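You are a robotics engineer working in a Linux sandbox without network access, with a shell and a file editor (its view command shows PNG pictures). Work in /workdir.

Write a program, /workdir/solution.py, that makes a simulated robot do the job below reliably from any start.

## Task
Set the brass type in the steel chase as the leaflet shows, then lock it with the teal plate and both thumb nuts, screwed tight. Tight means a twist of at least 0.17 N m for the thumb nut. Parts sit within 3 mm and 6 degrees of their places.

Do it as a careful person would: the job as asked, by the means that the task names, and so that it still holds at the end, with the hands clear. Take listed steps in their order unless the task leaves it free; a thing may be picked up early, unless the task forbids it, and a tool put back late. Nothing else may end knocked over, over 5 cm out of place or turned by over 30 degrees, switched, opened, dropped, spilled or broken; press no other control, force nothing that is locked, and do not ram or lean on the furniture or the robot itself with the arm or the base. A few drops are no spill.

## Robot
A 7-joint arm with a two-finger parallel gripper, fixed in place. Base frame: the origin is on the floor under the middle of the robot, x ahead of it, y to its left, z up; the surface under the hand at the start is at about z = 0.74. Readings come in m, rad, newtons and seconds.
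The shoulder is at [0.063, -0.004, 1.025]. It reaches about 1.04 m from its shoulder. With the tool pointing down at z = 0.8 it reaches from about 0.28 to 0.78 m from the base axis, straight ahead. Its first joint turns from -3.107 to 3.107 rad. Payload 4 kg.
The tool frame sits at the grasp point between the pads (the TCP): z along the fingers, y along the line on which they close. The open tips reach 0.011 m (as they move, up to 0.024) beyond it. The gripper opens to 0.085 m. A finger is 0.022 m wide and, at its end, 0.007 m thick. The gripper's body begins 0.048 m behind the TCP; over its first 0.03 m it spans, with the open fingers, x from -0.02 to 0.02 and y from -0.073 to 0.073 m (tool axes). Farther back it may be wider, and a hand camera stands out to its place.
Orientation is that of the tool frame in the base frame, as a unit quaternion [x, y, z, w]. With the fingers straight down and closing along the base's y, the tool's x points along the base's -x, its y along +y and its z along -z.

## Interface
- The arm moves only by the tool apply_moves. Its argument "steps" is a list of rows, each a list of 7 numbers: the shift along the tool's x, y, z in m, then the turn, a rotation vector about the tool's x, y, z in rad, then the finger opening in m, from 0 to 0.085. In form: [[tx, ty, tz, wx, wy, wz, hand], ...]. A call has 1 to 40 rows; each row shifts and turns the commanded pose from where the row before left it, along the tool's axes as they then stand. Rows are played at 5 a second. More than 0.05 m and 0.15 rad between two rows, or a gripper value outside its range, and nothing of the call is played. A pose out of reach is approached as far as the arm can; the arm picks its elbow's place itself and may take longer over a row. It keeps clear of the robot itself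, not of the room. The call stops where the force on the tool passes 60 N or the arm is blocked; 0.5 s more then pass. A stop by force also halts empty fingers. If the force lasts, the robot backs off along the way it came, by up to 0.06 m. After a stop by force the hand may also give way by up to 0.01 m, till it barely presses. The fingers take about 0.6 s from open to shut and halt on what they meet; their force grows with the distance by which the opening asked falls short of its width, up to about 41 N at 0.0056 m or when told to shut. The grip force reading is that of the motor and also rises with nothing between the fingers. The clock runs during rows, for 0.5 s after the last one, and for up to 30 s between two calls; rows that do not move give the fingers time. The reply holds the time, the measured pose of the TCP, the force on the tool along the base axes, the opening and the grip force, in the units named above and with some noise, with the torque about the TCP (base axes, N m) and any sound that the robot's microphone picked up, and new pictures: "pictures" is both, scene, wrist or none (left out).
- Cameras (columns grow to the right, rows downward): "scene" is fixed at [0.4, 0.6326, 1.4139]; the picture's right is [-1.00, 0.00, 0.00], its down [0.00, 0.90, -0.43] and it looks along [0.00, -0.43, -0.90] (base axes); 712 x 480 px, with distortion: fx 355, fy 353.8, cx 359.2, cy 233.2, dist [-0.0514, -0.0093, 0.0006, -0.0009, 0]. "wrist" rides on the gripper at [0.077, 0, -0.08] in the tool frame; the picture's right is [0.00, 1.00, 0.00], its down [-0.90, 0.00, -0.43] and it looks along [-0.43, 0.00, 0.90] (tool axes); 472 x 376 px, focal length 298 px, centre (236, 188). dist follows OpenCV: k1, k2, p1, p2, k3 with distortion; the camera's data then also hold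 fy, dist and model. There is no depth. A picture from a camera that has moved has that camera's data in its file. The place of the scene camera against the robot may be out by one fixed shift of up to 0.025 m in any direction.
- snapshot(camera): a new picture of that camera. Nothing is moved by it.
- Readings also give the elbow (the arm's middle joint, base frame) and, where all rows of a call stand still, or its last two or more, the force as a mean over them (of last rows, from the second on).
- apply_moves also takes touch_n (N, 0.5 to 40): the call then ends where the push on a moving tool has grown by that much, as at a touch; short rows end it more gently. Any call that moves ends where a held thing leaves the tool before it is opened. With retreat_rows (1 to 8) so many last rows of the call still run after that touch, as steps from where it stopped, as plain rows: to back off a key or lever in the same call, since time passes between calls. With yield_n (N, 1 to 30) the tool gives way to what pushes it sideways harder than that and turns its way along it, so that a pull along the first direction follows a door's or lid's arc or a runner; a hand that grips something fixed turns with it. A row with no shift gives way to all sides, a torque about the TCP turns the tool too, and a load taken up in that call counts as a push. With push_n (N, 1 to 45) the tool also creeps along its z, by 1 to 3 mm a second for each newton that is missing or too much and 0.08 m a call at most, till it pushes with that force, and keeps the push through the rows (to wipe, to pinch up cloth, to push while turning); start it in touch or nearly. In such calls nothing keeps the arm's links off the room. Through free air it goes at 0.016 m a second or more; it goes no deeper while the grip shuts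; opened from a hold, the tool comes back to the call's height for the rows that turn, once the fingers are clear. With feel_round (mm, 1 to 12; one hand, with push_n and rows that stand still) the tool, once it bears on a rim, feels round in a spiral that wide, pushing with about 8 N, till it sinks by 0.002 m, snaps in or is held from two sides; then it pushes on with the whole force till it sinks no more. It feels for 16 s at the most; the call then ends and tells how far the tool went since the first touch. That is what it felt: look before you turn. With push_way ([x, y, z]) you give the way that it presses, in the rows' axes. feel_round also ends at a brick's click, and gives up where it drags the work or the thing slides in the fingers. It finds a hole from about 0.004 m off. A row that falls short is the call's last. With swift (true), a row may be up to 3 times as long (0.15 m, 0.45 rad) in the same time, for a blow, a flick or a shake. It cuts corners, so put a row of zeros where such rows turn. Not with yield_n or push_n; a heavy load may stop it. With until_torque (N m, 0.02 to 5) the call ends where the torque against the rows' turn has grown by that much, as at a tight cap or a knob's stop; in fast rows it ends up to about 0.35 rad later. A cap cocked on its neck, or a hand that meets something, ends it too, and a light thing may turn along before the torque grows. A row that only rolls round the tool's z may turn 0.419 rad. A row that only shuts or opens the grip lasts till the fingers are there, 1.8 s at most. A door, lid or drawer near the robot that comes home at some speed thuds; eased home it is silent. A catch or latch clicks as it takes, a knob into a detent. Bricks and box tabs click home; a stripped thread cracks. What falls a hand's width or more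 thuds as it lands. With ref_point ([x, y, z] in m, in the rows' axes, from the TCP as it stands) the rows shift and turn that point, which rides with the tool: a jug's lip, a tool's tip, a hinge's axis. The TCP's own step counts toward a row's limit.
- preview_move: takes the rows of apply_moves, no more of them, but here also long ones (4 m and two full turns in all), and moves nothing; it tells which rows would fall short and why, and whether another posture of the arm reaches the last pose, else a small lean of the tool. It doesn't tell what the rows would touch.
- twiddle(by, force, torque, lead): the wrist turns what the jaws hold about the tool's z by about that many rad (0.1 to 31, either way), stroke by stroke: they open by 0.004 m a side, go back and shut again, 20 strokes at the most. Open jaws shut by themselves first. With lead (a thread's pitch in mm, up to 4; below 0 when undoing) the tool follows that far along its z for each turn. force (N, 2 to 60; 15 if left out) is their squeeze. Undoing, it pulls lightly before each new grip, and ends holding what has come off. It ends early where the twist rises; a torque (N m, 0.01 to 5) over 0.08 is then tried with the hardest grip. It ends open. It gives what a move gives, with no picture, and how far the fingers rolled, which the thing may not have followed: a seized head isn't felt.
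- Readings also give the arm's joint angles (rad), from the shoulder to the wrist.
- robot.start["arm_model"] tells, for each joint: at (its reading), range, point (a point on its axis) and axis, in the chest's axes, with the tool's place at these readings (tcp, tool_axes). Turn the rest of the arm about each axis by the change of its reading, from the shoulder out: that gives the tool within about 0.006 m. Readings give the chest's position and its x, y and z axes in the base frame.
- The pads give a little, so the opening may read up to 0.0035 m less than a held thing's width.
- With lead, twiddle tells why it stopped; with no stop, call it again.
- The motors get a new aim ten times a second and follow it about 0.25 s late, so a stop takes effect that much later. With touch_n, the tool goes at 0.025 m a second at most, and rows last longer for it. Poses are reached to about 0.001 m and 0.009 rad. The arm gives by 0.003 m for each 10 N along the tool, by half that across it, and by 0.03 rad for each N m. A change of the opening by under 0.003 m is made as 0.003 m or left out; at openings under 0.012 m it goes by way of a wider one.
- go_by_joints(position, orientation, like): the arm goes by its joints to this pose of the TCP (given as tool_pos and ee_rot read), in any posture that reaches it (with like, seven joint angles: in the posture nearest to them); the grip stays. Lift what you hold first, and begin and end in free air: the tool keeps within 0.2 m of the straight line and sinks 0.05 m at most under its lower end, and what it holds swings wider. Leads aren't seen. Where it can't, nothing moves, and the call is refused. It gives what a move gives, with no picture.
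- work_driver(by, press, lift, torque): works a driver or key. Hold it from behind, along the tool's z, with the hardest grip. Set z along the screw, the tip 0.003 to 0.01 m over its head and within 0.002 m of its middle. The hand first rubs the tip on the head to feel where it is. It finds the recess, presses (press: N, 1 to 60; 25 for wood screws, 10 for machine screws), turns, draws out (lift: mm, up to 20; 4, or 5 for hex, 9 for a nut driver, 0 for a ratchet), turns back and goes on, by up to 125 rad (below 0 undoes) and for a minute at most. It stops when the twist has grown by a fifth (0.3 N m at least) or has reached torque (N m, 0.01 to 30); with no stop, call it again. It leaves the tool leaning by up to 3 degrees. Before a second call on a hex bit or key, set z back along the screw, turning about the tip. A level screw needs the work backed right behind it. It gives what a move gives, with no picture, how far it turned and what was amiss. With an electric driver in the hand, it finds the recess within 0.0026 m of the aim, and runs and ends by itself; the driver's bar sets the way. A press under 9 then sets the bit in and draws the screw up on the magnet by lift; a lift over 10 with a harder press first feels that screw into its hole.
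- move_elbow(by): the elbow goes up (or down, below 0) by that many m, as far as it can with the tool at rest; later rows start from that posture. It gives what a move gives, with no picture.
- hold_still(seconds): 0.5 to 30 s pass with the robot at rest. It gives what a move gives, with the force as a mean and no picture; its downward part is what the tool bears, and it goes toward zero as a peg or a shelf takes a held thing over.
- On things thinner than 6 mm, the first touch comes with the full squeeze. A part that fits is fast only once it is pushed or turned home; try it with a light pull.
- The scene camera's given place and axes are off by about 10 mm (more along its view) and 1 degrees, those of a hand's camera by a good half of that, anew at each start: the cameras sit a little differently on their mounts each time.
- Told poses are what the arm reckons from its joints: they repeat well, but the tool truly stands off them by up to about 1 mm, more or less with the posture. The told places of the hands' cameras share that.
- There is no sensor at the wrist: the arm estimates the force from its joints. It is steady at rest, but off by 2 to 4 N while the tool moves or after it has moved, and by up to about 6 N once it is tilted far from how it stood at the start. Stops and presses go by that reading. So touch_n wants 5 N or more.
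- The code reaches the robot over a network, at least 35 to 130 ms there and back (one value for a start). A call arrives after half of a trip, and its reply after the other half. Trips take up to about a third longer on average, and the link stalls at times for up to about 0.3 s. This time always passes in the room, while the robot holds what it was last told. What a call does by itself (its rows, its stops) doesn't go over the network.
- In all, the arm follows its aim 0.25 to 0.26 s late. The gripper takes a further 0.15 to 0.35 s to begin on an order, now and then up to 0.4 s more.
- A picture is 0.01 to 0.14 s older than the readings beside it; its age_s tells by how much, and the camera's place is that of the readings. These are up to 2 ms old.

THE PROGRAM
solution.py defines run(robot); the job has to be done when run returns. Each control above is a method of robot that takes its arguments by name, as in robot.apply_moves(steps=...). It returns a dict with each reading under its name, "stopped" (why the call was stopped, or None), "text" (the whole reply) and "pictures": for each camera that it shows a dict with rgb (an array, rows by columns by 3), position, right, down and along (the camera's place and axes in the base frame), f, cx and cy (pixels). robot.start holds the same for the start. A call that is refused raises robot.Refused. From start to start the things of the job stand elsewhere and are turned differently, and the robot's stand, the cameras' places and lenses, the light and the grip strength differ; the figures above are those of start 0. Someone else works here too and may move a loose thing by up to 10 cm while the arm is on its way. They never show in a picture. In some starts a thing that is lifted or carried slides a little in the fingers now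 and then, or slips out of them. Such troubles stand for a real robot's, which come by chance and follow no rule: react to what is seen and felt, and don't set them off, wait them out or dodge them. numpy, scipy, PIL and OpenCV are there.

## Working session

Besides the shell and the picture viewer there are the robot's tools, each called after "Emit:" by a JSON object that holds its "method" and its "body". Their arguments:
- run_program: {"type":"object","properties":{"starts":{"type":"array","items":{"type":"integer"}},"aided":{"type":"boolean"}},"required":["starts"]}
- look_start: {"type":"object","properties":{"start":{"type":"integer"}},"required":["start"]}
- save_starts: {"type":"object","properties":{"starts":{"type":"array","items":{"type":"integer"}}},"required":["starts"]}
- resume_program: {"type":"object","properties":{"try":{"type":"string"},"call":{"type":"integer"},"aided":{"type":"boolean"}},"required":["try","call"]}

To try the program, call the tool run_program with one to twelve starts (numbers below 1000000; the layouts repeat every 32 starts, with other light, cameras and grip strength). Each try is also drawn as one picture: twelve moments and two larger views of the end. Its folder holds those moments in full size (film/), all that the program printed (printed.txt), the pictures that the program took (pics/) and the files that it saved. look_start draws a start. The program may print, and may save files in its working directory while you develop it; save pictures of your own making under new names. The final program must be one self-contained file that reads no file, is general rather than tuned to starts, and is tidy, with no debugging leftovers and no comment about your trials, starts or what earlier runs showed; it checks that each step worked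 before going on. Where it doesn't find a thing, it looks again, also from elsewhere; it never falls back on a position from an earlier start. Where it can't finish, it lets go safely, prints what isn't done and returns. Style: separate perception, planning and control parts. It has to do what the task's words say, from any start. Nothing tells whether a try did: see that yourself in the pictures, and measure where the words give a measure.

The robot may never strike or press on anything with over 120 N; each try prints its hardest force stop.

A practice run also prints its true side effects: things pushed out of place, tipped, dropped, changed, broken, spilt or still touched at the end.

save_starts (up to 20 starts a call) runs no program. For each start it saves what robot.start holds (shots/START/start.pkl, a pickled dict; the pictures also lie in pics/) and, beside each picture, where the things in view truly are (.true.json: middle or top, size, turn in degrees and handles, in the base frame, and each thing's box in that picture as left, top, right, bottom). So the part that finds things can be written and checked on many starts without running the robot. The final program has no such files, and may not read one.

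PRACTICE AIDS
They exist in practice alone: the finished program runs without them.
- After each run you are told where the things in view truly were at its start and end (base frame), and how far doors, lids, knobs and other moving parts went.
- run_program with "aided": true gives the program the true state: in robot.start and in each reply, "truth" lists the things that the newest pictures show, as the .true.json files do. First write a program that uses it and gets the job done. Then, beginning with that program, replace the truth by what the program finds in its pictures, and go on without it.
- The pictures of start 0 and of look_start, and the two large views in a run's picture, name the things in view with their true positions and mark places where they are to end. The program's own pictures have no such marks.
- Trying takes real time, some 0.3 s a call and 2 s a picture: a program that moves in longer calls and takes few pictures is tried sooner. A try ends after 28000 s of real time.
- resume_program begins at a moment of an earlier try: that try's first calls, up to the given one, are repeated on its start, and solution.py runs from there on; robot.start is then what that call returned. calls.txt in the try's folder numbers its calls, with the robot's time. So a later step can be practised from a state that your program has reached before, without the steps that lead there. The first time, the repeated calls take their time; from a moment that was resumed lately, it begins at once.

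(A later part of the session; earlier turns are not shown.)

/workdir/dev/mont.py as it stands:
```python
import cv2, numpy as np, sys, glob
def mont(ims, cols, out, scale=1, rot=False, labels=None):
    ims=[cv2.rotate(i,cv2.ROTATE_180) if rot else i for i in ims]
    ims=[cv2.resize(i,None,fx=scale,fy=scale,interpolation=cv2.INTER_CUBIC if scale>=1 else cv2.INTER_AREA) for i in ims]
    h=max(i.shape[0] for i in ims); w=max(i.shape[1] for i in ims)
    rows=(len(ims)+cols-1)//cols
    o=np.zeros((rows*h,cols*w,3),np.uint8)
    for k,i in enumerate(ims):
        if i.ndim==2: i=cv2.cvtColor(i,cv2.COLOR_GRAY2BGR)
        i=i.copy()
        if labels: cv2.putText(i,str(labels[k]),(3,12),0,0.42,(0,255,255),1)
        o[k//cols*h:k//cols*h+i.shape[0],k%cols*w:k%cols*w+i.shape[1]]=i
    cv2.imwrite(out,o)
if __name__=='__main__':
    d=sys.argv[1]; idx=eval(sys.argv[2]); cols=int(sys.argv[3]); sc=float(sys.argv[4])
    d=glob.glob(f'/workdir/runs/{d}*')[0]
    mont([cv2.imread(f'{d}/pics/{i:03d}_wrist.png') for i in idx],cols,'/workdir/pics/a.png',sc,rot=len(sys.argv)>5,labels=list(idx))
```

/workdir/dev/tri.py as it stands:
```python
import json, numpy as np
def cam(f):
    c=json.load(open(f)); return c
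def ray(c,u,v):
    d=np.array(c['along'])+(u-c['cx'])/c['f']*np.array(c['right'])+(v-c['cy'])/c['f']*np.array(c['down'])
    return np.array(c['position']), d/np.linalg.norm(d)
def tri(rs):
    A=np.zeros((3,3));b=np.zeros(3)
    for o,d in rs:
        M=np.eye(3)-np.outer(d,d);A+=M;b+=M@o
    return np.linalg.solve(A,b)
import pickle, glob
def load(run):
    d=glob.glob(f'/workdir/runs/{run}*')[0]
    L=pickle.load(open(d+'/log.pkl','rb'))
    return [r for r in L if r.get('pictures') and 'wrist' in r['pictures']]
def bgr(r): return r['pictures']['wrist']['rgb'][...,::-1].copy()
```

```bash
cd /workdir; ls -la . dev runs | head -80; cat dev/base.py
```

```text
.:
total 36
drwxr-xr-x  7 agent agent 4096 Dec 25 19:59 .
drwxr-xr-x 22 root  root  4096 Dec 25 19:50 ..
drwxr-xr-x  2 agent agent 4096 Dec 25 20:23 dev
drwxr-xr-x  2 agent agent 4096 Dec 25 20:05 pics
drwxr-xr-x 13 agent agent 4096 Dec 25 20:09 runs
drwxr-xr-x 34 agent agent 4096 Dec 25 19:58 shots
-rw-r--r--  1 agent agent 4802 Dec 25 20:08 solution.py
drwxr-xr-x  3 agent agent 4096 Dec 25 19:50 start0

dev:
total 92
drwxr-xr-x 2 agent agent 4096 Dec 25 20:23 .
drwxr-xr-x 7 agent agent 4096 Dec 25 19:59 ..
-rw-r--r-- 1 agent agent 3442 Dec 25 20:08 base.py
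-rw-r--r-- 1 agent agent 1454 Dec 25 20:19 cal007.pkl
-rw-r--r-- 1 agent agent 2745 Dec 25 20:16 cal1.py
-rw-r--r-- 1 agent agent 1710 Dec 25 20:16 cal2.py
-rw-r--r-- 1 agent agent 4029 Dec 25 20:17 cal3.py
-rw-r--r-- 1 agent agent  415 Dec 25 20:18 cal4.py
-rw-r--r-- 1 agent agent 1545 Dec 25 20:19 cal5.py
-rw-r--r-- 1 agent agent 1723 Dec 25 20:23 col.py
-rw-r--r-- 1 agent agent  282 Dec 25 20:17 fing0.py
-rw-r--r-- 1 agent agent  492 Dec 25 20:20 m1.py
-rw-r--r-- 1 agent agent 1286 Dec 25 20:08 mock.py
-rw-r--r-- 1 agent agent  995 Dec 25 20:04 mont.py
-rw-r--r-- 1 agent agent 9102 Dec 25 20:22 poses007.pkl
-rw-r--r-- 1 agent agent 4988 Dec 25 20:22 shapefit.py
-rw-r--r-- 1 agent agent  660 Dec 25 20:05 tri.py
-rw-r--r-- 1 agent agent 8440 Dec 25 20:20 vis.py

runs:
total 52
drwxr-xr-x 13 agent agent 4096 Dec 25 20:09 .
drwxr-xr-x  7 agent agent 4096 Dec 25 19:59 ..
drwxr-xr-x  3 agent agent 4096 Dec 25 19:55 002_start1
drwxr-xr-x  4 agent agent 4096 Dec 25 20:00 004_start0
drwxr-xr-x  4 agent agent 4096 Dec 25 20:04 005_start0
drwxr-xr-x  4 agent agent 4096 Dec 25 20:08 006_start0
drwxr-xr-x  4 agent agent 4096 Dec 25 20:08 006_start13
drwxr-xr-x  4 agent agent 4096 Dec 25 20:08 006_start2
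drwxr-xr-x  4 agent agent 4096 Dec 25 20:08 006_start6
drwxr-xr-x  4 agent agent 4096 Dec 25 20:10 007_start0
drwxr-xr-x  4 agent agent 4096 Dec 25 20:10 007_start13
drwxr-xr-x  4 agent agent 4096 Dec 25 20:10 007_start2
drwxr-xr-x  4 agent agent 4096 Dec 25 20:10 007_start6
import numpy as np, cv2, pickle, os, sys, time
from scipy.spatial.transform import Rotation as Rot

DOWN = np.array([[-1.,0,0],[0,1,0],[0,0,-1]])
CAM_P = np.array([0.0769,0,-0.0795])
_s,_c=0.4298,0.9029
CAM_R = np.array([[0,1,0],[-_c,0,-_s],[-_s,0,_c]]).T
def Rz(a): c,s=np.cos(a),np.sin(a); return np.array([[c,-s,0],[s,c,0],[0,0,1]])
def Ry(a): c,s=np.cos(a),np.sin(a); return np.array([[c,0,s],[0,1,0],[-s,0,c]])
def Rx(a): c,s=np.cos(a),np.sin(a); return np.array([[1,0,0],[0,c,-s],[0,s,c]])
def expm(v): return cv2.Rodrigues(np.asarray(v,float))[0]
def logm(R): return Rot.from_matrix(R).as_rotvec()
def wrap(a): return (a+np.pi)%(2*np.pi)-np.pi
SHOULDER=np.array([0.06,0,1.0248]); L1,L2,L3=0.4207,0.3144,0.3095
def ik(p,R):
    w=p-L3*R[:,2]-SHOULDER; d=np.linalg.norm(w)
    if d>L1+L2-0.004: return None
    j4=np.pi-np.arccos((L1*L1+L2*L2-d*d)/(2*L1*L2))
    j2=np.arccos(w[2]/d)-np.arccos((L1*L1+d*d-L2*L2)/(2*L1*d)); j1=np.arctan2(w[1],w[0])
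    M=(Rz(j1)@Ry(j2+j4)).T@R@np.diag([-1.,-1,1])
    return np.array([j1,j2,0,j4,-np.arctan2(M[1,2],M[0,2]),np.arccos(np.clip(M[2,2],-1,1)),-np.arctan2(M[2,1],-M[2,0])])
def split(R):
    z=R[:,2]; ax=np.cross([0,0,-1.],z); n=np.linalg.norm(ax)
    sw=ax/n*np.arctan2(n,-z[2]) if n>1e-9 else np.zeros(3)
    M=expm(-sw)@R@DOWN.T
    return sw,np.arctan2(M[1,0],M[0,0])
class Arm:
    def __init__(s, robot):
        s.r = robot; s.log=[]; s.take(robot.start)
        s.hand = min(0.085, robot.start['opening'])
    def take(s,r,tag=None):
        s.last=r; s.p=np.array(r['tool_pos']); s.R=Rot.from_quat(r['ee_rot']).as_matrix(); s.q=np.array(r['joint angles'])
        r['tag']=tag; s.log.append(r); return r
    def go(s,p,R=None,hand=None,pics=None,step=0.045,turn=0.14,tag=None,still=0,**kw):
        p=np.array(p,float); R=s.R if R is None else R; hand=s.hand if hand is None else hand
        q=ik(p,R); assert q is not None, p
        s0,y0=split(s.R); s1,y1=split(R)
        guess=(q[6]-s.q[6])+(q[0]-s.q[0])+(q[4]-s.q[4])*0.0
        dy=guess+wrap(y1-y0-guess)
        n=max(1,int(np.ceil(max(np.linalg.norm(p-s.p)/step,np.hypot(dy,np.linalg.norm(s1-s0))*1.05/turn))))
        rows=[];pc,Rc=s.p,s.R
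        for i in range(1,n+1):
            t=i/n; pn=s.p+(p-s.p)*t; Rn=expm(s0+(s1-s0)*t)@Rz(y0+dy*t)@DOWN
            rows.append([float(v) for v in (*(Rc.T@(pn-pc)),*logm(Rc.T@Rn),hand)]); pc,Rc=pn,Rn
        rows+=[[0,0,0,0,0,0,hand]]*still
        while rows:
            part,rows=rows[:40],rows[40:]; a=dict(kw)
            if pics and not rows: a['pictures']=pics
            r=s.take(s.r.apply_moves(steps=part,**a),tag)
            short=[k for k in r if 'reach' in k]
            if short: print('SHORT',tag,r[short[0]],q.round(2),s.q)
            if r['stopped'] or short: break
        s.hand=hand
        return s.last
    def joints(s,p,R):
        return s.take(s.r.go_by_joints(position=[float(v) for v in p],orientation=[float(v) for v in Rot.from_matrix(R).as_quat()],like=[float(v) for v in ik(np.array(p),R)]))
    def look(s,target,dist,R,**kw):
        target=np.array(target); az=np.arctan2(target[1],target[0]-0.06)
        for lean in np.arange(0,0.9,0.05):
            Rl=expm(lean*np.array([np.sin(az),-np.cos(az),0]))@R
            p=target-dist*(Rl@CAM_R[:,2])-Rl@CAM_P; q=ik(p,Rl)
            if q is not None and q[3]>0.5: break
        return s.go(p,Rl,pics='wrist',**kw)
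    def save(s, name='log.pkl'):
        pickle.dump(s.log, open(name,'wb'))
```

```bash
cd /workdir; cat dev/vis.py; cat dev/cal3.py
```

```text
import sys; sys.path.insert(0,'/workdir/dev')
from base import *
from tri import load, bgr
from mont import mont
from scipy.spatial import cKDTree
np.set_printoptions(precision=3,suppress=True,linewidth=200)
MM=1e-3
def pose(R=None,p=(0,0,0)):
    T=np.eye(4); T[:3,3]=p
    if R is not None: T[:3,:3]=R
    return T
def inv(T): return pose(T[:3,:3].T,-T[:3,:3].T@T[:3,3])
def xf(T,P): return np.asarray(P)@T[:3,:3].T+T[:3,3]
def nudge(x): return pose(expm(x[3:6]),x[:3])
NOMINAL=pose(CAM_R,CAM_P)
def tip_reach(o): return 0.024-0.05715+np.sqrt(0.05715**2-(o/2-0.0062)**2)
def box(lo,hi,T=np.eye(4)):
    lo,hi=np.array(lo,float),np.array(hi,float)
    return (T@pose(p=(lo+hi)/2),abs(hi-lo)/2)
def finger_boxes(o,T,m=0.0015):
    z=tip_reach(o); out=[]
    for s in (-1,1):
        out+=[box((-.011-m,s*(o/2-m*0.3),z-.04),(.011+m,s*(o/2+.0075+m),z+m),T),
              box((-.009-m,s*(o/2+.004),z-.04),(.009+m,s*(o/2+.014+m),z+m-0.003),T),
              box((-.02,s*(o/2-m),z-.09),(.02,s*(o/2+.045),z-.036),T)]
    return out
def hidden(P,eye,boxes):
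    out=np.zeros(len(P),bool)
    for T,h in boxes:
        a=(P-T[:3,3])@T[:3,:3]; d=(eye-T[:3,3])@T[:3,:3]-a
        d=np.where(abs(d)<1e-12,1e-12,d); g=h-3e-5
        t1,t2=(-g-a)/d,(g-a)/d
        out|=np.maximum(np.minimum(t1,t2).max(1),0)<np.minimum(np.maximum(t1,t2).min(1),1)
    return out
class View:
    k1=0
    def __init__(s,r,mount=NOMINAL):
        w=r['pictures']['wrist']; s.rgb=w['rgb']; s.img=s.rgb.astype(np.float32)
        U,_,V=np.linalg.svd(np.array([w['right'],w['down'],w['along']]).T)
        s.tool=pose(U@V,w['position'])@inv(NOMINAL)
        s.f,s.c=w['f'],np.array([w['cx'],w['cy']])-0.5; s.opening=r['opening']; s.tag=r.get('tag'); s.q=r['joint angles']; s.truth=r.get('truth')
        s.set_mount(mount)
    def set_mount(s,m): s.T=s.tool@m; s.eye=s.T[:3,3]
    def project(s,P,T=None):
        T=s.T if T is None else T
        c=(P-T[:3,3])@T[:3,:3]
        x=c[...,:2]/np.maximum(c[...,2:],1e-3)
        if s.k1: x=x*(1+s.k1*np.minimum((x*x).sum(-1,keepdims=True),1.5))
        return x*s.f+s.c
    def ray(s,uv):
        uv=np.asarray(uv,float); d=np.concatenate([(uv-s.c)/s.f,np.ones(uv.shape[:-1]+(1,))],-1)
        return d@s.T[:3,:3].T
    def on_plane(s,uv,z):
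        d=s.ray(uv); return s.eye+d*((z-s.eye[2])/d[...,2:])
    def inside(s,uv,m=3):
        h,w=s.img.shape[:2]; return (uv[...,0]>m)&(uv[...,0]<w-1-m)&(uv[...,1]>m)&(uv[...,1]<h-1-m)
    def sample(s,uv,img=None,interp=cv2.INTER_LINEAR):
        uv=uv.astype(np.float32); return cv2.remap(s.img if img is None else img,uv[...,0],uv[...,1],interp,borderMode=cv2.BORDER_REPLICATE)
    def rectify(s,T,xs,ys,img=None):
        X,Y=np.meshgrid(xs,ys); P=xf(T,np.stack([X,Y,0*X],-1))
        return s.sample(s.project(P),img,cv2.INTER_CUBIC)
def segs(lines,step=None,counts=None):
    P,Tn,I=[],[],[]
    for k,(a,b) in enumerate(lines):
        a,b=np.array(a,float),np.array(b,float); L=np.linalg.norm(b-a)
        n=counts[k] if counts is not None else max(1,int(round((L-2*MM)/step)))
        t=(MM+(np.arange(n)+.5)/n*(L-2*MM))/L
        P.append(a+t[:,None]*(b-a)); Tn.append(np.tile((b-a)/L,(n,1))); I+=[k]*n
    return np.vstack(P),np.vstack(Tn),np.array(I)
def find_edges(v,P,Tn,I,boxes,reach):
    ok=~hidden(P,v.eye,boxes+finger_boxes(v.opening,v.tool))
    uv=v.project(P); ok&=v.inside(uv)
    t=v.project(P+1e-4*Tn)-uv; t/=np.linalg.norm(t,axis=1,keepdims=True)+1e-12; n=np.c_[-t[:,1],t[:,0]]
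    idx=np.nonzero(ok)[0]
    if len(idx)<3: return None
    uv,t,n=uv[idx],t[idx],n[idx]
    pairs=cKDTree(uv).query_pairs(5,output_type='ndarray'); crowd=np.ones(len(idx))
    if len(pairs):
        a,b=pairs.T; gap=abs(((uv[a]-uv[b])*n[a]).sum(1))
        bad=(I[idx][a]!=I[idx][b])&(abs((t[a]*t[b]).sum(1))>.9)&(gap>.3)&(gap<3)
        crowd[a[bad]]=crowd[b[bad]]=0.05
    k=np.arange(-reach-1.5,reach+1.51,.5)
    prof=sum(v.sample(uv[:,None]+k[None,:,None]*n[:,None]+j*t[:,None],interp=cv2.INTER_CUBIC) for j in (-1.2,0,1.2))/3
    g=np.linalg.norm(prof[:,3:]-prof[:,:-3],axis=2)/1.5; kk=(k[3:]+k[:-3])/2
    peak=(g[:,1:-1]>=g[:,:-2])&(g[:,1:-1]>g[:,2:])
    j=(np.sqrt(g[:,1:-1])*peak*np.exp(-.5*(kk[1:-1]/(.7*reach))**2)).argmax(1)+1; r=np.arange(len(j))
    a,b,c=g[r,j-1],g[r,j],g[r,j+1]
    off=kk[j]+.25*(a-c)/np.minimum(a-2*b+c,-1e-6)
    w=peak[r,j-1]*b**2/(b**2+5.**2)*crowd
    return idx,uv+np.clip(off,-reach,reach)[:,None]*n,n,w
def draw(v,P,boxes=(),scale=2,im=None,col=(0,255,0)):
    if im is None: im=cv2.resize(v.rgb[...,::-1],None,fx=scale,fy=scale,interpolation=cv2.INTER_CUBIC)
    ok=~hidden(P,v.eye,list(boxes))
    for u in (v.project(P[ok])+.5)*scale-.5:
        if abs(u).max()<5000: cv2.circle(im,(int(u[0]*16),int(u[1]*16)),8,col,-1,cv2.LINE_AA,4)
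    return im
G0=dict(back=11.,rail=121.,end=177.,half=58.5,pitch=37.,chan=21.,h=9.,base=10.)
def chase_geo(g):
    b,L,E,H,p,c,h,t=[g[k]*MM for k in ('back','rail','end','half','pitch','chan','h','base')]
    ys=[-H,-p-c/2,-p+c/2,-c/2,c/2,p-c/2,p+c/2,H]
    top=[(-b,-H)]
    for i in range(0,8,2):
        if i: top+=[(0,ys[i-1]),(0,ys[i])]
        top+=[(L,ys[i]),(L,ys[i+1])]
    top+=[(-b,H)]
    lines=[((*top[i-1],h),(*top[i],h)) for i in range(len(top))]
    lines+=[((*top[i-1],0),(*top[i],0)) for i in range(2,len(top)-1)]
    lines+=[((L,-H,0),(E,-H,0)),((E,-H,0),(E,H,0)),((E,H,0),(L,H,0))]
    low=[(-b,-H,-t),(E,-H,-t),(E,H,-t),(-b,H,-t)]
    lines+=[(low[i-1],low[i]) for i in range(4)]
    boxes=[((-b,-H,-t),(E,H,0)),((-b,-H,-MM),(0,H,h))]+[((-MM,ys[i],-MM),(L,ys[i+1],h)) for i in range(0,8,2)]
    return lines,boxes
def coarse_chase(v,z=0.759,yaws=None,dzs=np.arange(-24,25,6)*MM):
    c=v.on_plane(v.c,z); res=1.5*MM; xs=np.arange(-170,171)*res; best=(-1,)
    lines,_=chase_geo(G0); P,Tn,I=segs([l for l in lines if l[0][2]>0 or (max(l[0][0],l[1][0])>0.15 and l[0][2]==0)],res)
    X,Y=np.meshgrid(xs,xs); grid=np.stack([X,Y,0*X],-1); L=cv2.GaussianBlur(np.log(v.img+10),(0,0),.7)
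    def grads(T):
        uv=v.project(xf(T,grid)); im=cv2.GaussianBlur(v.sample(uv,L),(0,0),.6); ins=v.inside(uv)[...,None]
        return [cv2.Sobel(im,cv2.CV_32F,a,1-a)*ins for a in (1,0)]
    if yaws is None:
        gx,gy=[g.sum(2) for g in grads(pose(p=c))]; m=np.hypot(gx,gy)
        h=np.bincount((np.degrees(np.arctan2(gy,gx)).round().astype(int)%90).ravel(),(m/(m+1)*(m>.4)).ravel(),90)
        h=sum(np.roll(h,k)*w for k,w in zip((-2,-1,0,1,2),(1,2,3,2,1)))
        peaks=[a for a in np.argsort(-h) if h[a]>=h[a-1] and h[a]>=h[(a+1)%90]][:2]
        yaws=np.radians([a+90*k+d for a in peaks for k in range(4) for d in (-1.5,0,1.5)])
    for yaw in yaws:
        T=pose(Rz(yaw),c); gx,gy=[np.linalg.norm(g,axis=2) for g in grads(T)]
        ex,ey=[(np.clip(a-2*b,0,None)/(a+.25)).astype(np.float32) for a,b in ((gx,gy),(gy,gx))]
        ex,ey=[e-cv2.blur(e,(9,9)) for e in (ex,ey)]
        for dz in dzs:
            k=(v.eye[2]-z)/(v.eye[2]-z-dz); Q=xf(pose(Rz(0)),P)
            # where the points fall on the plane z if the chase stands dz higher
            K=np.zeros((2,101,161),np.float32); along=abs(Tn[:,0])>.5
            K[along.astype(int),np.round(k*P[:,1]/res).astype(int)+50,np.round(k*P[:,0]/res).astype(int)+12]=np.where(along,1,1.5)
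            S=(cv2.matchTemplate(ex,K[0],cv2.TM_CCORR)+cv2.matchTemplate(ey,K[1],cv2.TM_CCORR))/K.sum()
            _,m,_,(i,j)=cv2.minMaxLoc(S)
            if m>best[0]:
                p=xf(T,[xs[i+12],xs[j+50],0]); best=(m,pose(Rz(yaw),v.eye+(p-v.eye)/k-[0,0,G0['h']*MM]))
    return best
def views007(s):
    M,f,C=pickle.load(open('/workdir/dev/cal007.pkl','rb'))[s]; V=[View(r,M) for r in load(f'007_start{s}')]
    for v in V: v.f=f
    return V,C
def crop(v,p,half=0.03,size=240):
    c=v.project(np.array(p)); r=half*v.f/((np.array(p)-v.eye)@v.T[:3,2]); k=2*r/size
    A=np.array([[k,0,c[0]-r+k/2],[0,k,c[1]-r+k/2]])
    im=cv2.warpAffine(v.rgb[...,::-1],A,(size,size),flags=cv2.INTER_CUBIC|cv2.WARP_INVERSE_MAP)
    def pen(P,col=(0,255,0)):
        for u in (v.project(P)-A[:,2])/k:
            if abs(u).max()<5000: cv2.circle(im,(int(u[0]*16),int(u[1]*16)),6,col,-1,cv2.LINE_AA,4)
    return im,pen
def seeing(V,p,m=25):
    p=np.array(p); return sorted([v for v in V if v.inside(v.project(p),m) and not hidden(p[None],v.eye,finger_boxes(v.opening,v.tool,.006))[0]],key=lambda v:np.linalg.norm(v.eye-p))
def circle(r,z,c=(0,0),n=40):
    a=np.arange(n)*2*np.pi/n; return np.c_[c[0]+r*np.cos(a),c[1]+r*np.sin(a),z+0*a]
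from vis import *
import vis, copy
F0=dict(w=11.,a=1.2,b=7.5,tip=11.,L=37.5,cx=9.5,cz=0.4,inn=0.)
def finger_lines(g,o):
    w,a,b,tip,L,cx,cz,inn=[g[k]*MM for k in F0]; out=[]
    for s in (-1,1):
        y=lambda d:s*(o/2+d)
        out+=[((w,y(a),tip-L),(w,y(a),tip-.004)),((w,y(b),tip-L),(w,y(b),tip-.004)),((w,y(a),tip-L),(w,y(b),tip-L)),
              ((-w,y(inn),tip-L),(-w,y(inn),tip-.004)),((-.007,y(inn),tip),(.007,y(inn),tip)),((cx,y(0),tip-cz),(cx,y(b),tip-cz))]
    return out
def coarse_mount(m):
    P,Tn,I=segs(finger_lines(F0,m.opening),2*MM)
    g=cv2.GaussianBlur(np.log(m.img.mean(2)+10),(0,0),1.5); G=np.dstack([cv2.Sobel(g,cv2.CV_32F,a,1-a) for a in (1,0)])
    best=np.zeros(3)
    for span,step in ((24,1.5),(2,.5)):
        a=np.arange(-span,span+.01,step)*MM
        D=best+np.stack(np.meshgrid(a,a[abs(a)<=.012],a),-1).reshape(-1,3)
        uv0=m.project(P,NOMINAL); t=m.project(P+1e-4*Tn,NOMINAL)-uv0; t/=np.linalg.norm(t,axis=1,keepdims=True)
        uv=m.project(P[None]-D[:,None],NOMINAL); d=m.sample(uv,G); e=abs(d[...,0]*t[:,1]-d[...,1]*t[:,0])
        S=(e/(e+.3)*m.inside(uv)).sum(1); best=D[S.argmax()]
    return pose(CAM_R,CAM_P+best)
def lens(v,x):
    v.f=298*(1+x[0]+np.array([0,x[1]])); v.k1=x[2]; v.c=np.array([235.5,187.5])+x[3:5]*1000
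def calib(V,allV,G,F,gk=(),fk=(),LENS=(0,0,0,0,0),verbose=True,free=0.3*MM):
    m=copy.copy(V[0]); m.img=np.median([v.img for v in allV],0).astype(np.float32); m.tool=np.eye(4)
    M0=coarse_mount(m)
    for v in V: v.set_mount(M0)
    sc,C0=coarse_chase(V[1],dzs=[-3*MM,0,3*MM]); nv=len(V)
    x=np.zeros(17+len(gk)+len(fk)+6*nv)
    cnt=np.bincount(segs(chase_geo(G)[0],3*MM)[2]); fc=np.bincount(segs(finger_lines(F,.085),.7*MM)[2])
    def state(x):
        g=dict(G); f=dict(F)
        for k,d in zip(gk,x[17:]): g[k]+=d*1000
        for k,d in zip(fk,x[17+len(gk):]): f[k]+=d*1000
        lines,boxes=chase_geo(g); C=C0@nudge(x[:6]); P,Tn,I=segs(lines,counts=cnt); M=M0@nudge(x[6:12])
        for v,y in zip(V+[m],list(x[-6*nv:].reshape(-1,6))+[np.zeros(6)]):
            v.set_mount(nudge(y)@M); lens(v,x[12:17])
        return g,f,C,M,(xf(C,P),Tn@C[:3,:3].T,I,[box(a,b,C) for a,b in boxes]),segs(finger_lines(f,m.opening),counts=fc)
    for it,reach in enumerate((8,8,6,5,4,3,3,2,2,2,2)):
        g,f,C,M,ch,fi=state(x)
        obs=[find_edges(v,*ch,reach) for v in V]
        o=m.opening; m.opening=0.1; m.tool=pose(p=(0,0,-9)); obs.append(find_edges(m,*fi,[],min(reach,3))); m.opening=o; m.tool=np.eye(4)
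        def fun(x):
            g,f,C,M,ch,fi=state(x)
            return np.concatenate([((v.project(P[idx])-uv)*n).sum(1) for v,P,(idx,uv,n,w) in zip(V+[m],[ch[0]]*nv+[fi[0]],obs)])
        w=np.concatenate([o[3] for o in obs]); r=fun(x); J=np.array([(fun(x+d)-r)/1e-5 for d in np.eye(len(x))*1e-5]).T; y=0*x
        pr=np.ones(len(x)); pr[12:17]=np.where(LENS,1,1e14); pr[-6*nv:]=np.tile([1/free**2]*3+[1/(free*3)**2]*3,nv)
        if it<7: pr[12:-6*nv]=1e14
        for _ in range(6):
            ww=w/(1+((r+J@y)/(reach/5))**2); y=-np.linalg.solve(J.T@(J*ww[:,None])+np.diag(pr),J.T@(ww*r)+pr*x)
        x=x+y
    r=fun(x); g,f,C,M,ch,fi=state(x); v=V[0]; nf=len(obs[-1][0])
    if verbose:
        print('mount',(M[:3,3]-CAM_P)*1000,np.degrees(x[9:12]),'f',v.f.round(1),v.c,round(v.k1,4),'chase',C[:3,3]*1000,Rot.from_matrix(C[:3,:3]).as_euler('xyz',degrees=True),'med',np.median(abs(r[w>.5])).round(3),np.median(abs(r[-nf:])).round(3))
        if gk or fk: print({k:round(float(a),2) for k,a in g.items()},{k:round(float(a),2) for k,a in f.items()})
        if verbose>1: print((x[-6*nv:].reshape(-1,6).T*1000).round(2))
    return M,C,m,fi
if __name__=='__main__':
  ims=[]
  for s in (0,2,6,13):
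    A=[View(r) for r in load(f'007_start{s}') if r['tag'] in('chase','survey')]; V=[v for v in A if v.tag=='chase']
    M,C,m,fi=calib(V,A,G0,F0,list(G0),['w','a','b','L','cz','tip'],(1,0,0,0,0),verbose=1+(s==0))
    m.rgb=m.img.astype(np.uint8); ims.append(draw(m,fi[0],scale=2.5)[540:])
  mont(ims[:2],1,'/workdir/pics/a.png')
```

```bash
cd /workdir; cat dev/cal5.py dev/shapefit.py dev/mock.py dev/tri.py dev/mont.py; tail -30 solution.py; cat shots/0/pics/000_scene.true.json | head -c 3500; ls shots/0 shots/0/pics
```

```text
from cal3 import *
import cal3, vis
G=dict(back=11.15,rail=121.8,end=178.8,half=59.,pitch=37.33,chan=21.2,h=9.,base=10.5)
F=dict(w=11.,a=0.8,b=5.85,tip=12,L=37.4,cx=9.5,cz=1.8,inn=-0.42)
cal3.F0.update(F); vis.G0.update(G)
out={}
for s in (0,2,6,13):
    A=[View(r) for r in load(f'007_start{s}') if r['tag'] in('chase','survey')]; V=[v for v in A if v.tag=='chase']
    M,C,m,fi=calib(V,A,G,F,[],[],(1,0,0,0,0))
    out[s]=(M,float(m.f[0]),C)
pickle.dump(out,open('cal007.pkl','wb'))
ims=[]
names=['letter k','letter n','letter a','letter h','letter t','heart','letter u','letter o','letter y','leaf','star']
for nm in names+['border']:
    k=0
    for s in (0,13,2,6):
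        for r in load(f'007_start{s}'):
            t=r['tag']
            if isinstance(t,dict) and t['name']==nm+' die' and t['tilt']==0 and k<2:
                v=View(r,out[s][0]); v.f=out[s][1]
                T=pose(Rz(np.radians(t['yaw'])),[*t['centre'][:2],t['foot_top_z'][1]])
                xs=(np.arange(240)-119.5)*.1*MM
                if nm=='border': xs=xs*2.5
                im=v.rectify(T,xs,-xs)[...,::-1].clip(0,255).astype(np.uint8).copy()
                for g in range(0,240,20): im[g,::4]=im[::4,g]=(255,100,0)
                ims.append(im); k+=1
mont(ims,6,'/workdir/pics/a.png')
for s in (0,2,6,13):
    S={t['name']+str(t['centre']):t for r in load(f'007_start{s}') for t in r['truth'] if 'die' not in t['name'] and 'spacer' not in t['name'] and 'shirt' not in t['name']}
    for t in S.values(): print(s,{k:v for k,v in t.items() if k!='box'})
from vis import *
def mirror(h): return h+[(-x,y) for x,y in h[::-1] if x]
def half_turn(h): return h+[(-x,-y) for x,y in h]
def arc(cx,cy,a,b,t0,t1,n): return [(cx+a*np.cos(t),cy+b*np.sin(t)) for t in np.radians(np.linspace(t0,t1,n))]
# name: (params, function -> loops)
GL={
'K':([7.7,4.2,3.7,1.5,-2.7,1.4,-.4,4.1,-1,1.8],lambda a,b,c,d,e,f,g,h,i,j:[[(a,-8),(a,8),(b,8),(b,d),(-c,8),(-a,8),(i,j),(-a,-8),(-h,-8),(f,g),(b,e),(b,-8)]]),
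'N':([8.5,5,2.7,5],lambda a,b,c,d:[half_turn([(a,-8),(a,8),(d,8),(-b,-c),(-b,8),(-a,8)][1:]+[(-a,-8)][:0])[:0] or [(a,-8),(a,8),(d,8),(-b,-c),(-b,8),(-a,8),(-a,-8),(-d,-8),(b,c),(b,-8)]]),
'A':([8.3,2,4.6,3.3,-4.8,2.1,-1.6,3.3],lambda a,b,c,d,e,f,g,h:[mirror([(d,e),(c,-8),(a,-8),(b,8)]),[(-f,g),(0,h),(f,g)]]),
'H':([8.6,5.2,1.7],lambda a,b,c:[mirror([(b,-c),(b,-8),(a,-8),(a,8),(b,8),(b,c)])]),
'T':([6.7,1.7,4.6],lambda a,b,c:[mirror([(b,-8),(b,c),(a,c),(a,8),])]),
'heart':([6.5,3.1,3.1,3.5,-6.8,1.2,2.6,-2.8],lambda a,cx,cy,r,t,s,mx,my:[mirror([(0,t),(mx,my)]+arc(cx,cy,a-cx,r,-35,150,7)+[(0,cy+s)])]),
'U':([9.2,5.8,-1,4.6],lambda a,b,c,d:[arc(0,c,a,8+c,180,360,11)+[(a,8),(b,8)]+arc(0,c,b,d+c,360,180,9)+[(-b,8),(-a,8)]]),
'O':([9,5.6,4.6],lambda a,b,c:[arc(0,0,a,8,0,340,18),arc(0,0,b,c,340,0,18)]),
'Y':([8,4.2,1.7,-1,2.2],lambda a,b,c,d,e:[mirror([(c,-8),(c,d),(a,8),(b,8),(0,e)])]),
'leaf':([4.7,6.3,2,.9,-8],lambda a,b,c,d,e:[[(d,e)]+arc(0,c,a,b,-79,259,14)+[(-d,e)]]),
'star':([7.8,3.1,-.7],lambda a,b,c:[[((b,a)[k%2==0]*np.cos(t),c+(b,a)[k%2==0]*np.sin(t)) for k,t in enumerate(np.radians(90+36*np.arange(10)))]]),
'border':([8.9,5,5],lambda p,a,b:[half_turn([(2*p+a,0)]+[q for k in (2,1,0,-1,-2) for q in ((k*p,b),((k-.5)*p,b*(1-p/2/a)))][:-1])]),
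}
W=dict(K=18,N=19.6,A=19.6,H=20,T=16,heart=16,U=21.5,O=21,Y=19,leaf=17.5,star=17.6,border=52,spacer=13.6)
def box_lines(w,d,z0,z1):
    c=[(-w/2,-d/2),(w/2,-d/2),(w/2,d/2),(-w/2,d/2)]
    return [((*c[i-1],z),(*c[i],z)) for z in (z1,z0) for i in range(4)]+[((*p,z0),(*p,z1)) for p in c]
def pts(lines,cnt):
    P,T,I=[],[],[]
    for k,((a,b),n) in enumerate(zip(lines,cnt)):
        a,b=np.array(a)*MM,np.array(b)*MM; L=np.linalg.norm(b-a); m=min(.8*MM,L/4) if L>3.5*MM else L*.2
        t=(m+(np.arange(n)+.5)/n*(L-2*m))/L; P.append(a+t[:,None]*(b-a)); T.append(np.tile((b-a)/L,(n,1))); I+=[k]*n
    return np.vstack(P),np.vstack(T),np.array(I)
def model(name,p):
    w,d,h,dy=p[:4]; lines=box_lines(w,d,-23,-h) if name!='spacer' else box_lines(w,d,-17-h,0)
    B=((-w/2,-d/2,-23),(w/2,d/2,-h)) if name!='spacer' else ((-w/2,-d/2,-17-h),(w/2,d/2,0))
    if name!='spacer':
        for loop in GL[name][1](*p[4:]): lines+=[((loop[i-1][0],loop[i-1][1]+dy,0),(loop[i][0],loop[i][1]+dy,0)) for i in range(len(loop))]
    return lines,np.array(B)*MM
def short(n): return n.split()[1].upper() if n.startswith('letter') else n.split()[0]
if __name__=='__main__':
  import json
  data={s:views007(s)[0] for s in (0,2,6,13)}
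  if len(sys.argv)>1:
    for V in data.values():
        for v in V: v.img=((v.img/255)**float(sys.argv[1])*255*1.5).astype(np.float32)
  poses={}
  for name in W:
    inst=[]
    for s,V in data.items():
        for v in V:
            t=v.tag
            if isinstance(t,dict) and short(t['name'])==name and t['tilt']==0:
                T=pose(Rz(np.radians(t['yaw'])),[*t['centre'][:2],t['foot_top_z'][1]]); inst.append([s,T,seeing(V,T[:3,3])[:4]])
    p=np.array([W[name],20,3,0]+(GL[name][0] if name in GL else []),float); p0=p.copy()
    cnt=[max(1,int(np.linalg.norm(np.subtract(a,b))/1.2)) for a,b in model(name,p)[0]]
    for it,reach in enumerate((4,3,3,2,2,2,2)):
        lines,B=model(name,p); P,Tn,I=pts(lines,cnt); dP=[(pts(model(name,p+d)[0],cnt)[0]-P)/.01 for d in np.eye(len(p))*.01]
        rows=[];R=[];Wt=[]
        for k,(s,T,V) in enumerate(inst):
            for j,v in enumerate(V):
                e=find_edges(v,xf(T,P),Tn@T[:3,:3].T,I,[box(*B,T)],reach)
                if e is None: continue
                idx,uv,n,w=e; f=lambda Q:((v.project(Q)-uv)*n).sum(1); r=f(xf(T,P[idx])); J=np.zeros((len(r),len(p)+4*len(inst)))
                for a,d in enumerate(dP): J[:,a]=(f(xf(T,P[idx]+d[idx]*.01))-r)/.01
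                for a,b in enumerate((0,1,2,5)): J[:,len(p)+4*k+a]=(f(xf(T@nudge(np.eye(6)[b]*1e-5),P[idx]))-r)/.01
                rows.append(J);R.append(r);Wt.append(w*(1 if s in (0,13) else .25)*(1 if j==0 else .4))
        J,r,w=np.vstack(rows),np.concatenate(R),np.concatenate(Wt); y=np.zeros(J.shape[1]); pr=np.full(len(y),1e-3); pr[:len(p)]=.3 if it>1 else 1e6
        for _ in range(5):
            ww=w/(1+((r+J@y)/(reach/5))**2); y=-np.linalg.solve(J.T@(J*ww[:,None])+np.diag(pr),J.T@(ww*r))
        p+=y[:len(p)]
        for k,i in enumerate(inst): d=y[len(p)+4*k:][:4]*MM; i[1]=i[1]@nudge([*d[:3],0,0,d[3]])
    print(name,len(inst),p.round(2),np.median(abs(r[w>.2])).round(2),'z',np.round([i[1][2,3]*1000 for i in inst[:6]],1))
    poses[name]=[(i[0],i[1]) for i in inst]
  pickle.dump(poses,open('poses007.pkl','wb'))
import sys, pickle, json, runpy, numpy as np
sys.path.insert(0,'/workdir/dev')
from base import *
class Mock:
    class Refused(Exception): pass
    def __init__(s,i):
        s.start=pickle.load(open(f'/workdir/shots/{i}/start.pkl','rb'))
        s.start['truth']=json.load(open(f'/workdir/shots/{i}/pics/000_scene.true.json'))['things']
        s.p=np.array(s.start['tool_pos']); s.R=Rot.from_quat(s.start['ee_rot']).as_matrix(); s.q=s.start['joint angles']
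    def rep(s):
        d=dict(s.start); d.update(tool_pos=list(s.p),ee_rot=list(Rot.from_matrix(s.R).as_quat())); d['joint angles']=list(s.q); return d
    def apply_moves(s,steps,**k):
        for r in steps:
            assert np.linalg.norm(r[:3])<=0.05 and np.linalg.norm(r[3:6])<=0.15,r
            s.p=s.p+s.R@r[:3]; s.R=s.R@expm(r[3:6]); q=ik(s.p,s.R)
            if q is None or abs(q[6])>3.05 or abs(q[5])>2.04 or abs(q[6]-s.q[6])>1: print('BAD',s.p,q)
            if q is not None: s.q=q
        return s.rep()
    def go_by_joints(s,position,orientation,like):
        s.p=np.array(position); s.R=Rot.from_quat(orientation).as_matrix(); s.q=like; return s.rep()
if __name__=='__main__':
    import os; os.chdir('/tmp')
    for i in sys.argv[1:]:
        runpy.run_path('/workdir/solution.py')['run'](Mock(int(i)))
import json, numpy as np
def cam(f):
    c=json.load(open(f)); return c
def ray(c,u,v):
    d=np.array(c['along'])+(u-c['cx'])/c['f']*np.array(c['right'])+(v-c['cy'])/c['f']*np.array(c['down'])
    return np.array(c['position']), d/np.linalg.norm(d)
def tri(rs):
    A=np.zeros((3,3));b=np.zeros(3)
    for o,d in rs:
        M=np.eye(3)-np.outer(d,d);A+=M;b+=M@o
    return np.linalg.solve(A,b)
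import pickle, glob
def load(run):
    d=glob.glob(f'/workdir/runs/{run}*')[0]
    L=pickle.load(open(d+'/log.pkl','rb'))
    return [r for r in L if r.get('pictures') and 'wrist' in r['pictures']]
def bgr(r): return r['pictures']['wrist']['rgb'][...,::-1].copy()
import cv2, numpy as np, sys, glob
def mont(ims, cols, out, scale=1, rot=False, labels=None):
    ims=[cv2.rotate(i,cv2.ROTATE_180) if rot else i for i in ims]
    ims=[cv2.resize(i,None,fx=scale,fy=scale,interpolation=cv2.INTER_CUBIC if scale>=1 else cv2.INTER_AREA) for i in ims]
    h=max(i.shape[0] for i in ims); w=max(i.shape[1] for i in ims)
    rows=(len(ims)+cols-1)//cols
    o=np.zeros((rows*h,cols*w,3),np.uint8)
    for k,i in enumerate(ims):
        if i.ndim==2: i=cv2.cvtColor(i,cv2.COLOR_GRAY2BGR)
        i=i.copy()
        if labels: cv2.putText(i,str(labels[k]),(3,12),0,0.42,(0,255,255),1)
        o[k//cols*h:k//cols*h+i.shape[0],k%cols*w:k%cols*w+i.shape[1]]=i
    cv2.imwrite(out,o)
if __name__=='__main__':
    d=sys.argv[1]; idx=eval(sys.argv[2]); cols=int(sys.argv[3]); sc=float(sys.argv[4])
    d=glob.glob(f'/workdir/runs/{d}*')[0]
    mont([cv2.imread(f'{d}/pics/{i:03d}_wrist.png') for i in idx],cols,'/workdir/pics/a.png',sc,rot=len(sys.argv)>5,labels=list(idx))
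            Rl=expm(lean*np.array([np.sin(az),-np.cos(az),0]))@R
            p=target-dist*(Rl@CAM_R[:,2])-Rl@CAM_P; q=ik(p,Rl)
            if q is not None and q[3]>0.5: break
        return s.go(p,Rl,pics='wrist',**kw)
    def save(s, name='log.pkl'):
        pickle.dump(s.log, open(name,'wb'))

def run(robot):
    a = Arm(robot)
    truth={}
    for t in robot.start['truth']: truth[(t['name'],tuple(t['centre']))]=t
    sp=np.mean([t['centre'] for t in truth.values() if 'spacer' in t['name']],0)
    le=np.mean([t['centre'] for t in truth.values() if 'letter' in t['name']],0)
    c=np.array([(sp[0]+le[0])/2+0.015,(sp[1]+le[1])/2-0.03,0.75])
    a.joints([0.45,0.4,0.95],Rz(-0.4)@DOWN)
    print(a.last['time_s'])
    for x,ys in ((0.67,(0.5,0.36,0.22,0.08,-0.06,-0.2,-0.34)),(0.5,(-0.34,-0.2,-0.06,0.08,0.22,0.36,0.5))):
        for y in ys:
            a.look([x,y,0.75],0.27,Rz(np.arctan2(y,x-0.06)-0.7)@Ry(0.2)@DOWN,tag='survey')
    print(a.q.round(2), ik(a.p,a.R).round(2))
    for yaw,tilt,d in ((-1.57,0,0.17),(-0.7,0,0.22),(-1.57,0.35,0.22),(-2.4,0,0.22),(3.14,0,0.22),(2.3,0.2,0.22),(1.57,0,0.17),(1.57,0.0,0.26)):
        a.look(c,d,Rz(yaw)@Ry(tilt)@DOWN,tag='chase')
    print(a.q.round(2), ik(a.p,a.R).round(2))
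    for t in sorted(truth.values(),key=lambda t:t['centre'][1]):
        p=np.array(t['centre'])+[0,0,0.075]
        for yaw in sorted([np.radians(t['yaw'])+k*np.pi/2 for k in range(4)],key=lambda y:abs(wrap(y-np.arctan2(p[1],p[0])-np.pi/2)))[:1]:
            R=Rz(yaw)@DOWN
            while ik(p,R) is None or ik(p,R)[3]<0.4: p=p-0.01*np.array([p[0],p[1],0])
            a.go(p,R,pics='wrist',hand=0.06,tag=t)
    a.save()
{"time_s": 0.0, "things": [{"name": "spacer block", "centre": [0.61, -0.138, 0.756], "size": [0.014, 0.02, 0.02], "yaw": 127.0, "tilt": 0, "foot_top_z": [0.746, 0.766], "box": [279, 77, 288, 88]}, {"name": "letter k die", "centre": [0.731, 0.323, 0.752], "size": [0.018, 0.02, 0.023], "yaw": -156.0, "tilt": 0, "foot_top_z": [0.74, 0.763], "box": [203, 228, 217, 243]}, {"name": "letter n die", "centre": [0.676, 0.302, 0.758], "size": [0.02, 0.02, 0.023], "yaw": -81.0, "tilt": 0, "foot_top_z": [0.746, 0.769], "box": [230, 219, 242, 232]}, {"name": "letter a die", "centre": [0.544, 0.407, 0.758], "size": [0.02, 0.02, 0.023], "yaw": -93.0, "tilt": 0, "foot_top_z": [0.746, 0.769], "box": [288, 264, 300, 277]}, {"name": "letter h die", "centre": [0.566, 0.257, 0.758], "size": [0.02, 0.02, 0.023], "yaw": -95.0, "tilt": 0, "foot_top_z": [0.746, 0.769], "box": [282, 200, 294, 213]}, {"name": "letter t die", "centre": [0.565, 0.187, 0.748], "size": [0.016, 0.02, 0.023], "yaw": -78.0, "tilt": 90, "foot_top_z": [0.74, 0.756], "box": [286, 176, 297, 189]}, {"name": "spacer block", "centre": [0.566, -0.064, 0.75], "size": [0.014, 0.02, 0.02], "yaw": -147.0, "tilt": 0, "foot_top_z": [0.74, 0.76], "box": [294, 97, 302, 110]}, {"name": "spacer block", "centre": [0.526, -0.038, 0.75], "size": [0.014, 0.02, 0.02], "yaw": 3.0, "tilt": 0, "foot_top_z": [0.74, 0.76], "box": [309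, 105, 316, 116]}, {"name": "heart die", "centre": [0.66, 0.351, 0.758], "size": [0.016, 0.02, 0.023], "yaw": -96.0, "tilt": 0, "foot_top_z": [0.746, 0.769], "box": [233, 240, 247, 252]}, {"name": "letter u die", "centre": [0.486, 0.368, 0.75], "size": [0.022, 0.02, 0.023], "yaw": 92.0, "tilt": 90, "foot_top_z": [0.74, 0.76], "box": [317, 247, 329, 260]}, {"name": "letter o die", "centre": [0.567, 0.466, 0.752], "size": [0.021, 0.02, 0.023], "yaw": -22.0, "tilt": 0, "foot_top_z": [0.74, 0.763], "box": [272, 292, 289, 307]}, {"name": "letter y die", "centre": [0.602, 0.295, 0.758], "size": [0.019, 0.02, 0.023], "yaw": -83.0, "tilt": 0, "foot_top_z": [0.746, 0.769], "box": [264, 216, 276, 228]}, {"name": "leaf die", "centre": [0.61, 0.468, 0.752], "size": [0.018, 0.02, 0.023], "yaw": 34.0, "tilt": 0, "foot_top_z": [0.74, 0.763], "box": [251, 294, 266, 309]}, {"name": "spacer block", "centre": [0.619, -0.078, 0.756], "size": [0.014, 0.02, 0.02], "yaw": -52.0, "tilt": 0, "foot_top_z": [0.746, 0.766], "box": [273, 93, 283, 104]}, {"name": "border die", "centre": [0.535, -0.169, 0.758], "size": [0.052, 0.02, 0.023], "yaw": -94.0, "tilt": 0, "foot_top_z": [0.746, 0.769], "box": [306, 64, 316, 84]}, {"name": "star die", "centre": [0.626, 0.198, 0.755], "size": [0.018, 0.02, 0.023], "yaw": -50.0, "tilt": 25, "foot_top_z": [0.74, 0.771], "box": [258, 178, 271, 193]}]}shots/0:
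pics
start.pkl

shots/0/pics:
000_scene.json
000_scene.png
000_scene.true.json
000_wrist.json
000_wrist.png
000_wrist.true.json
```

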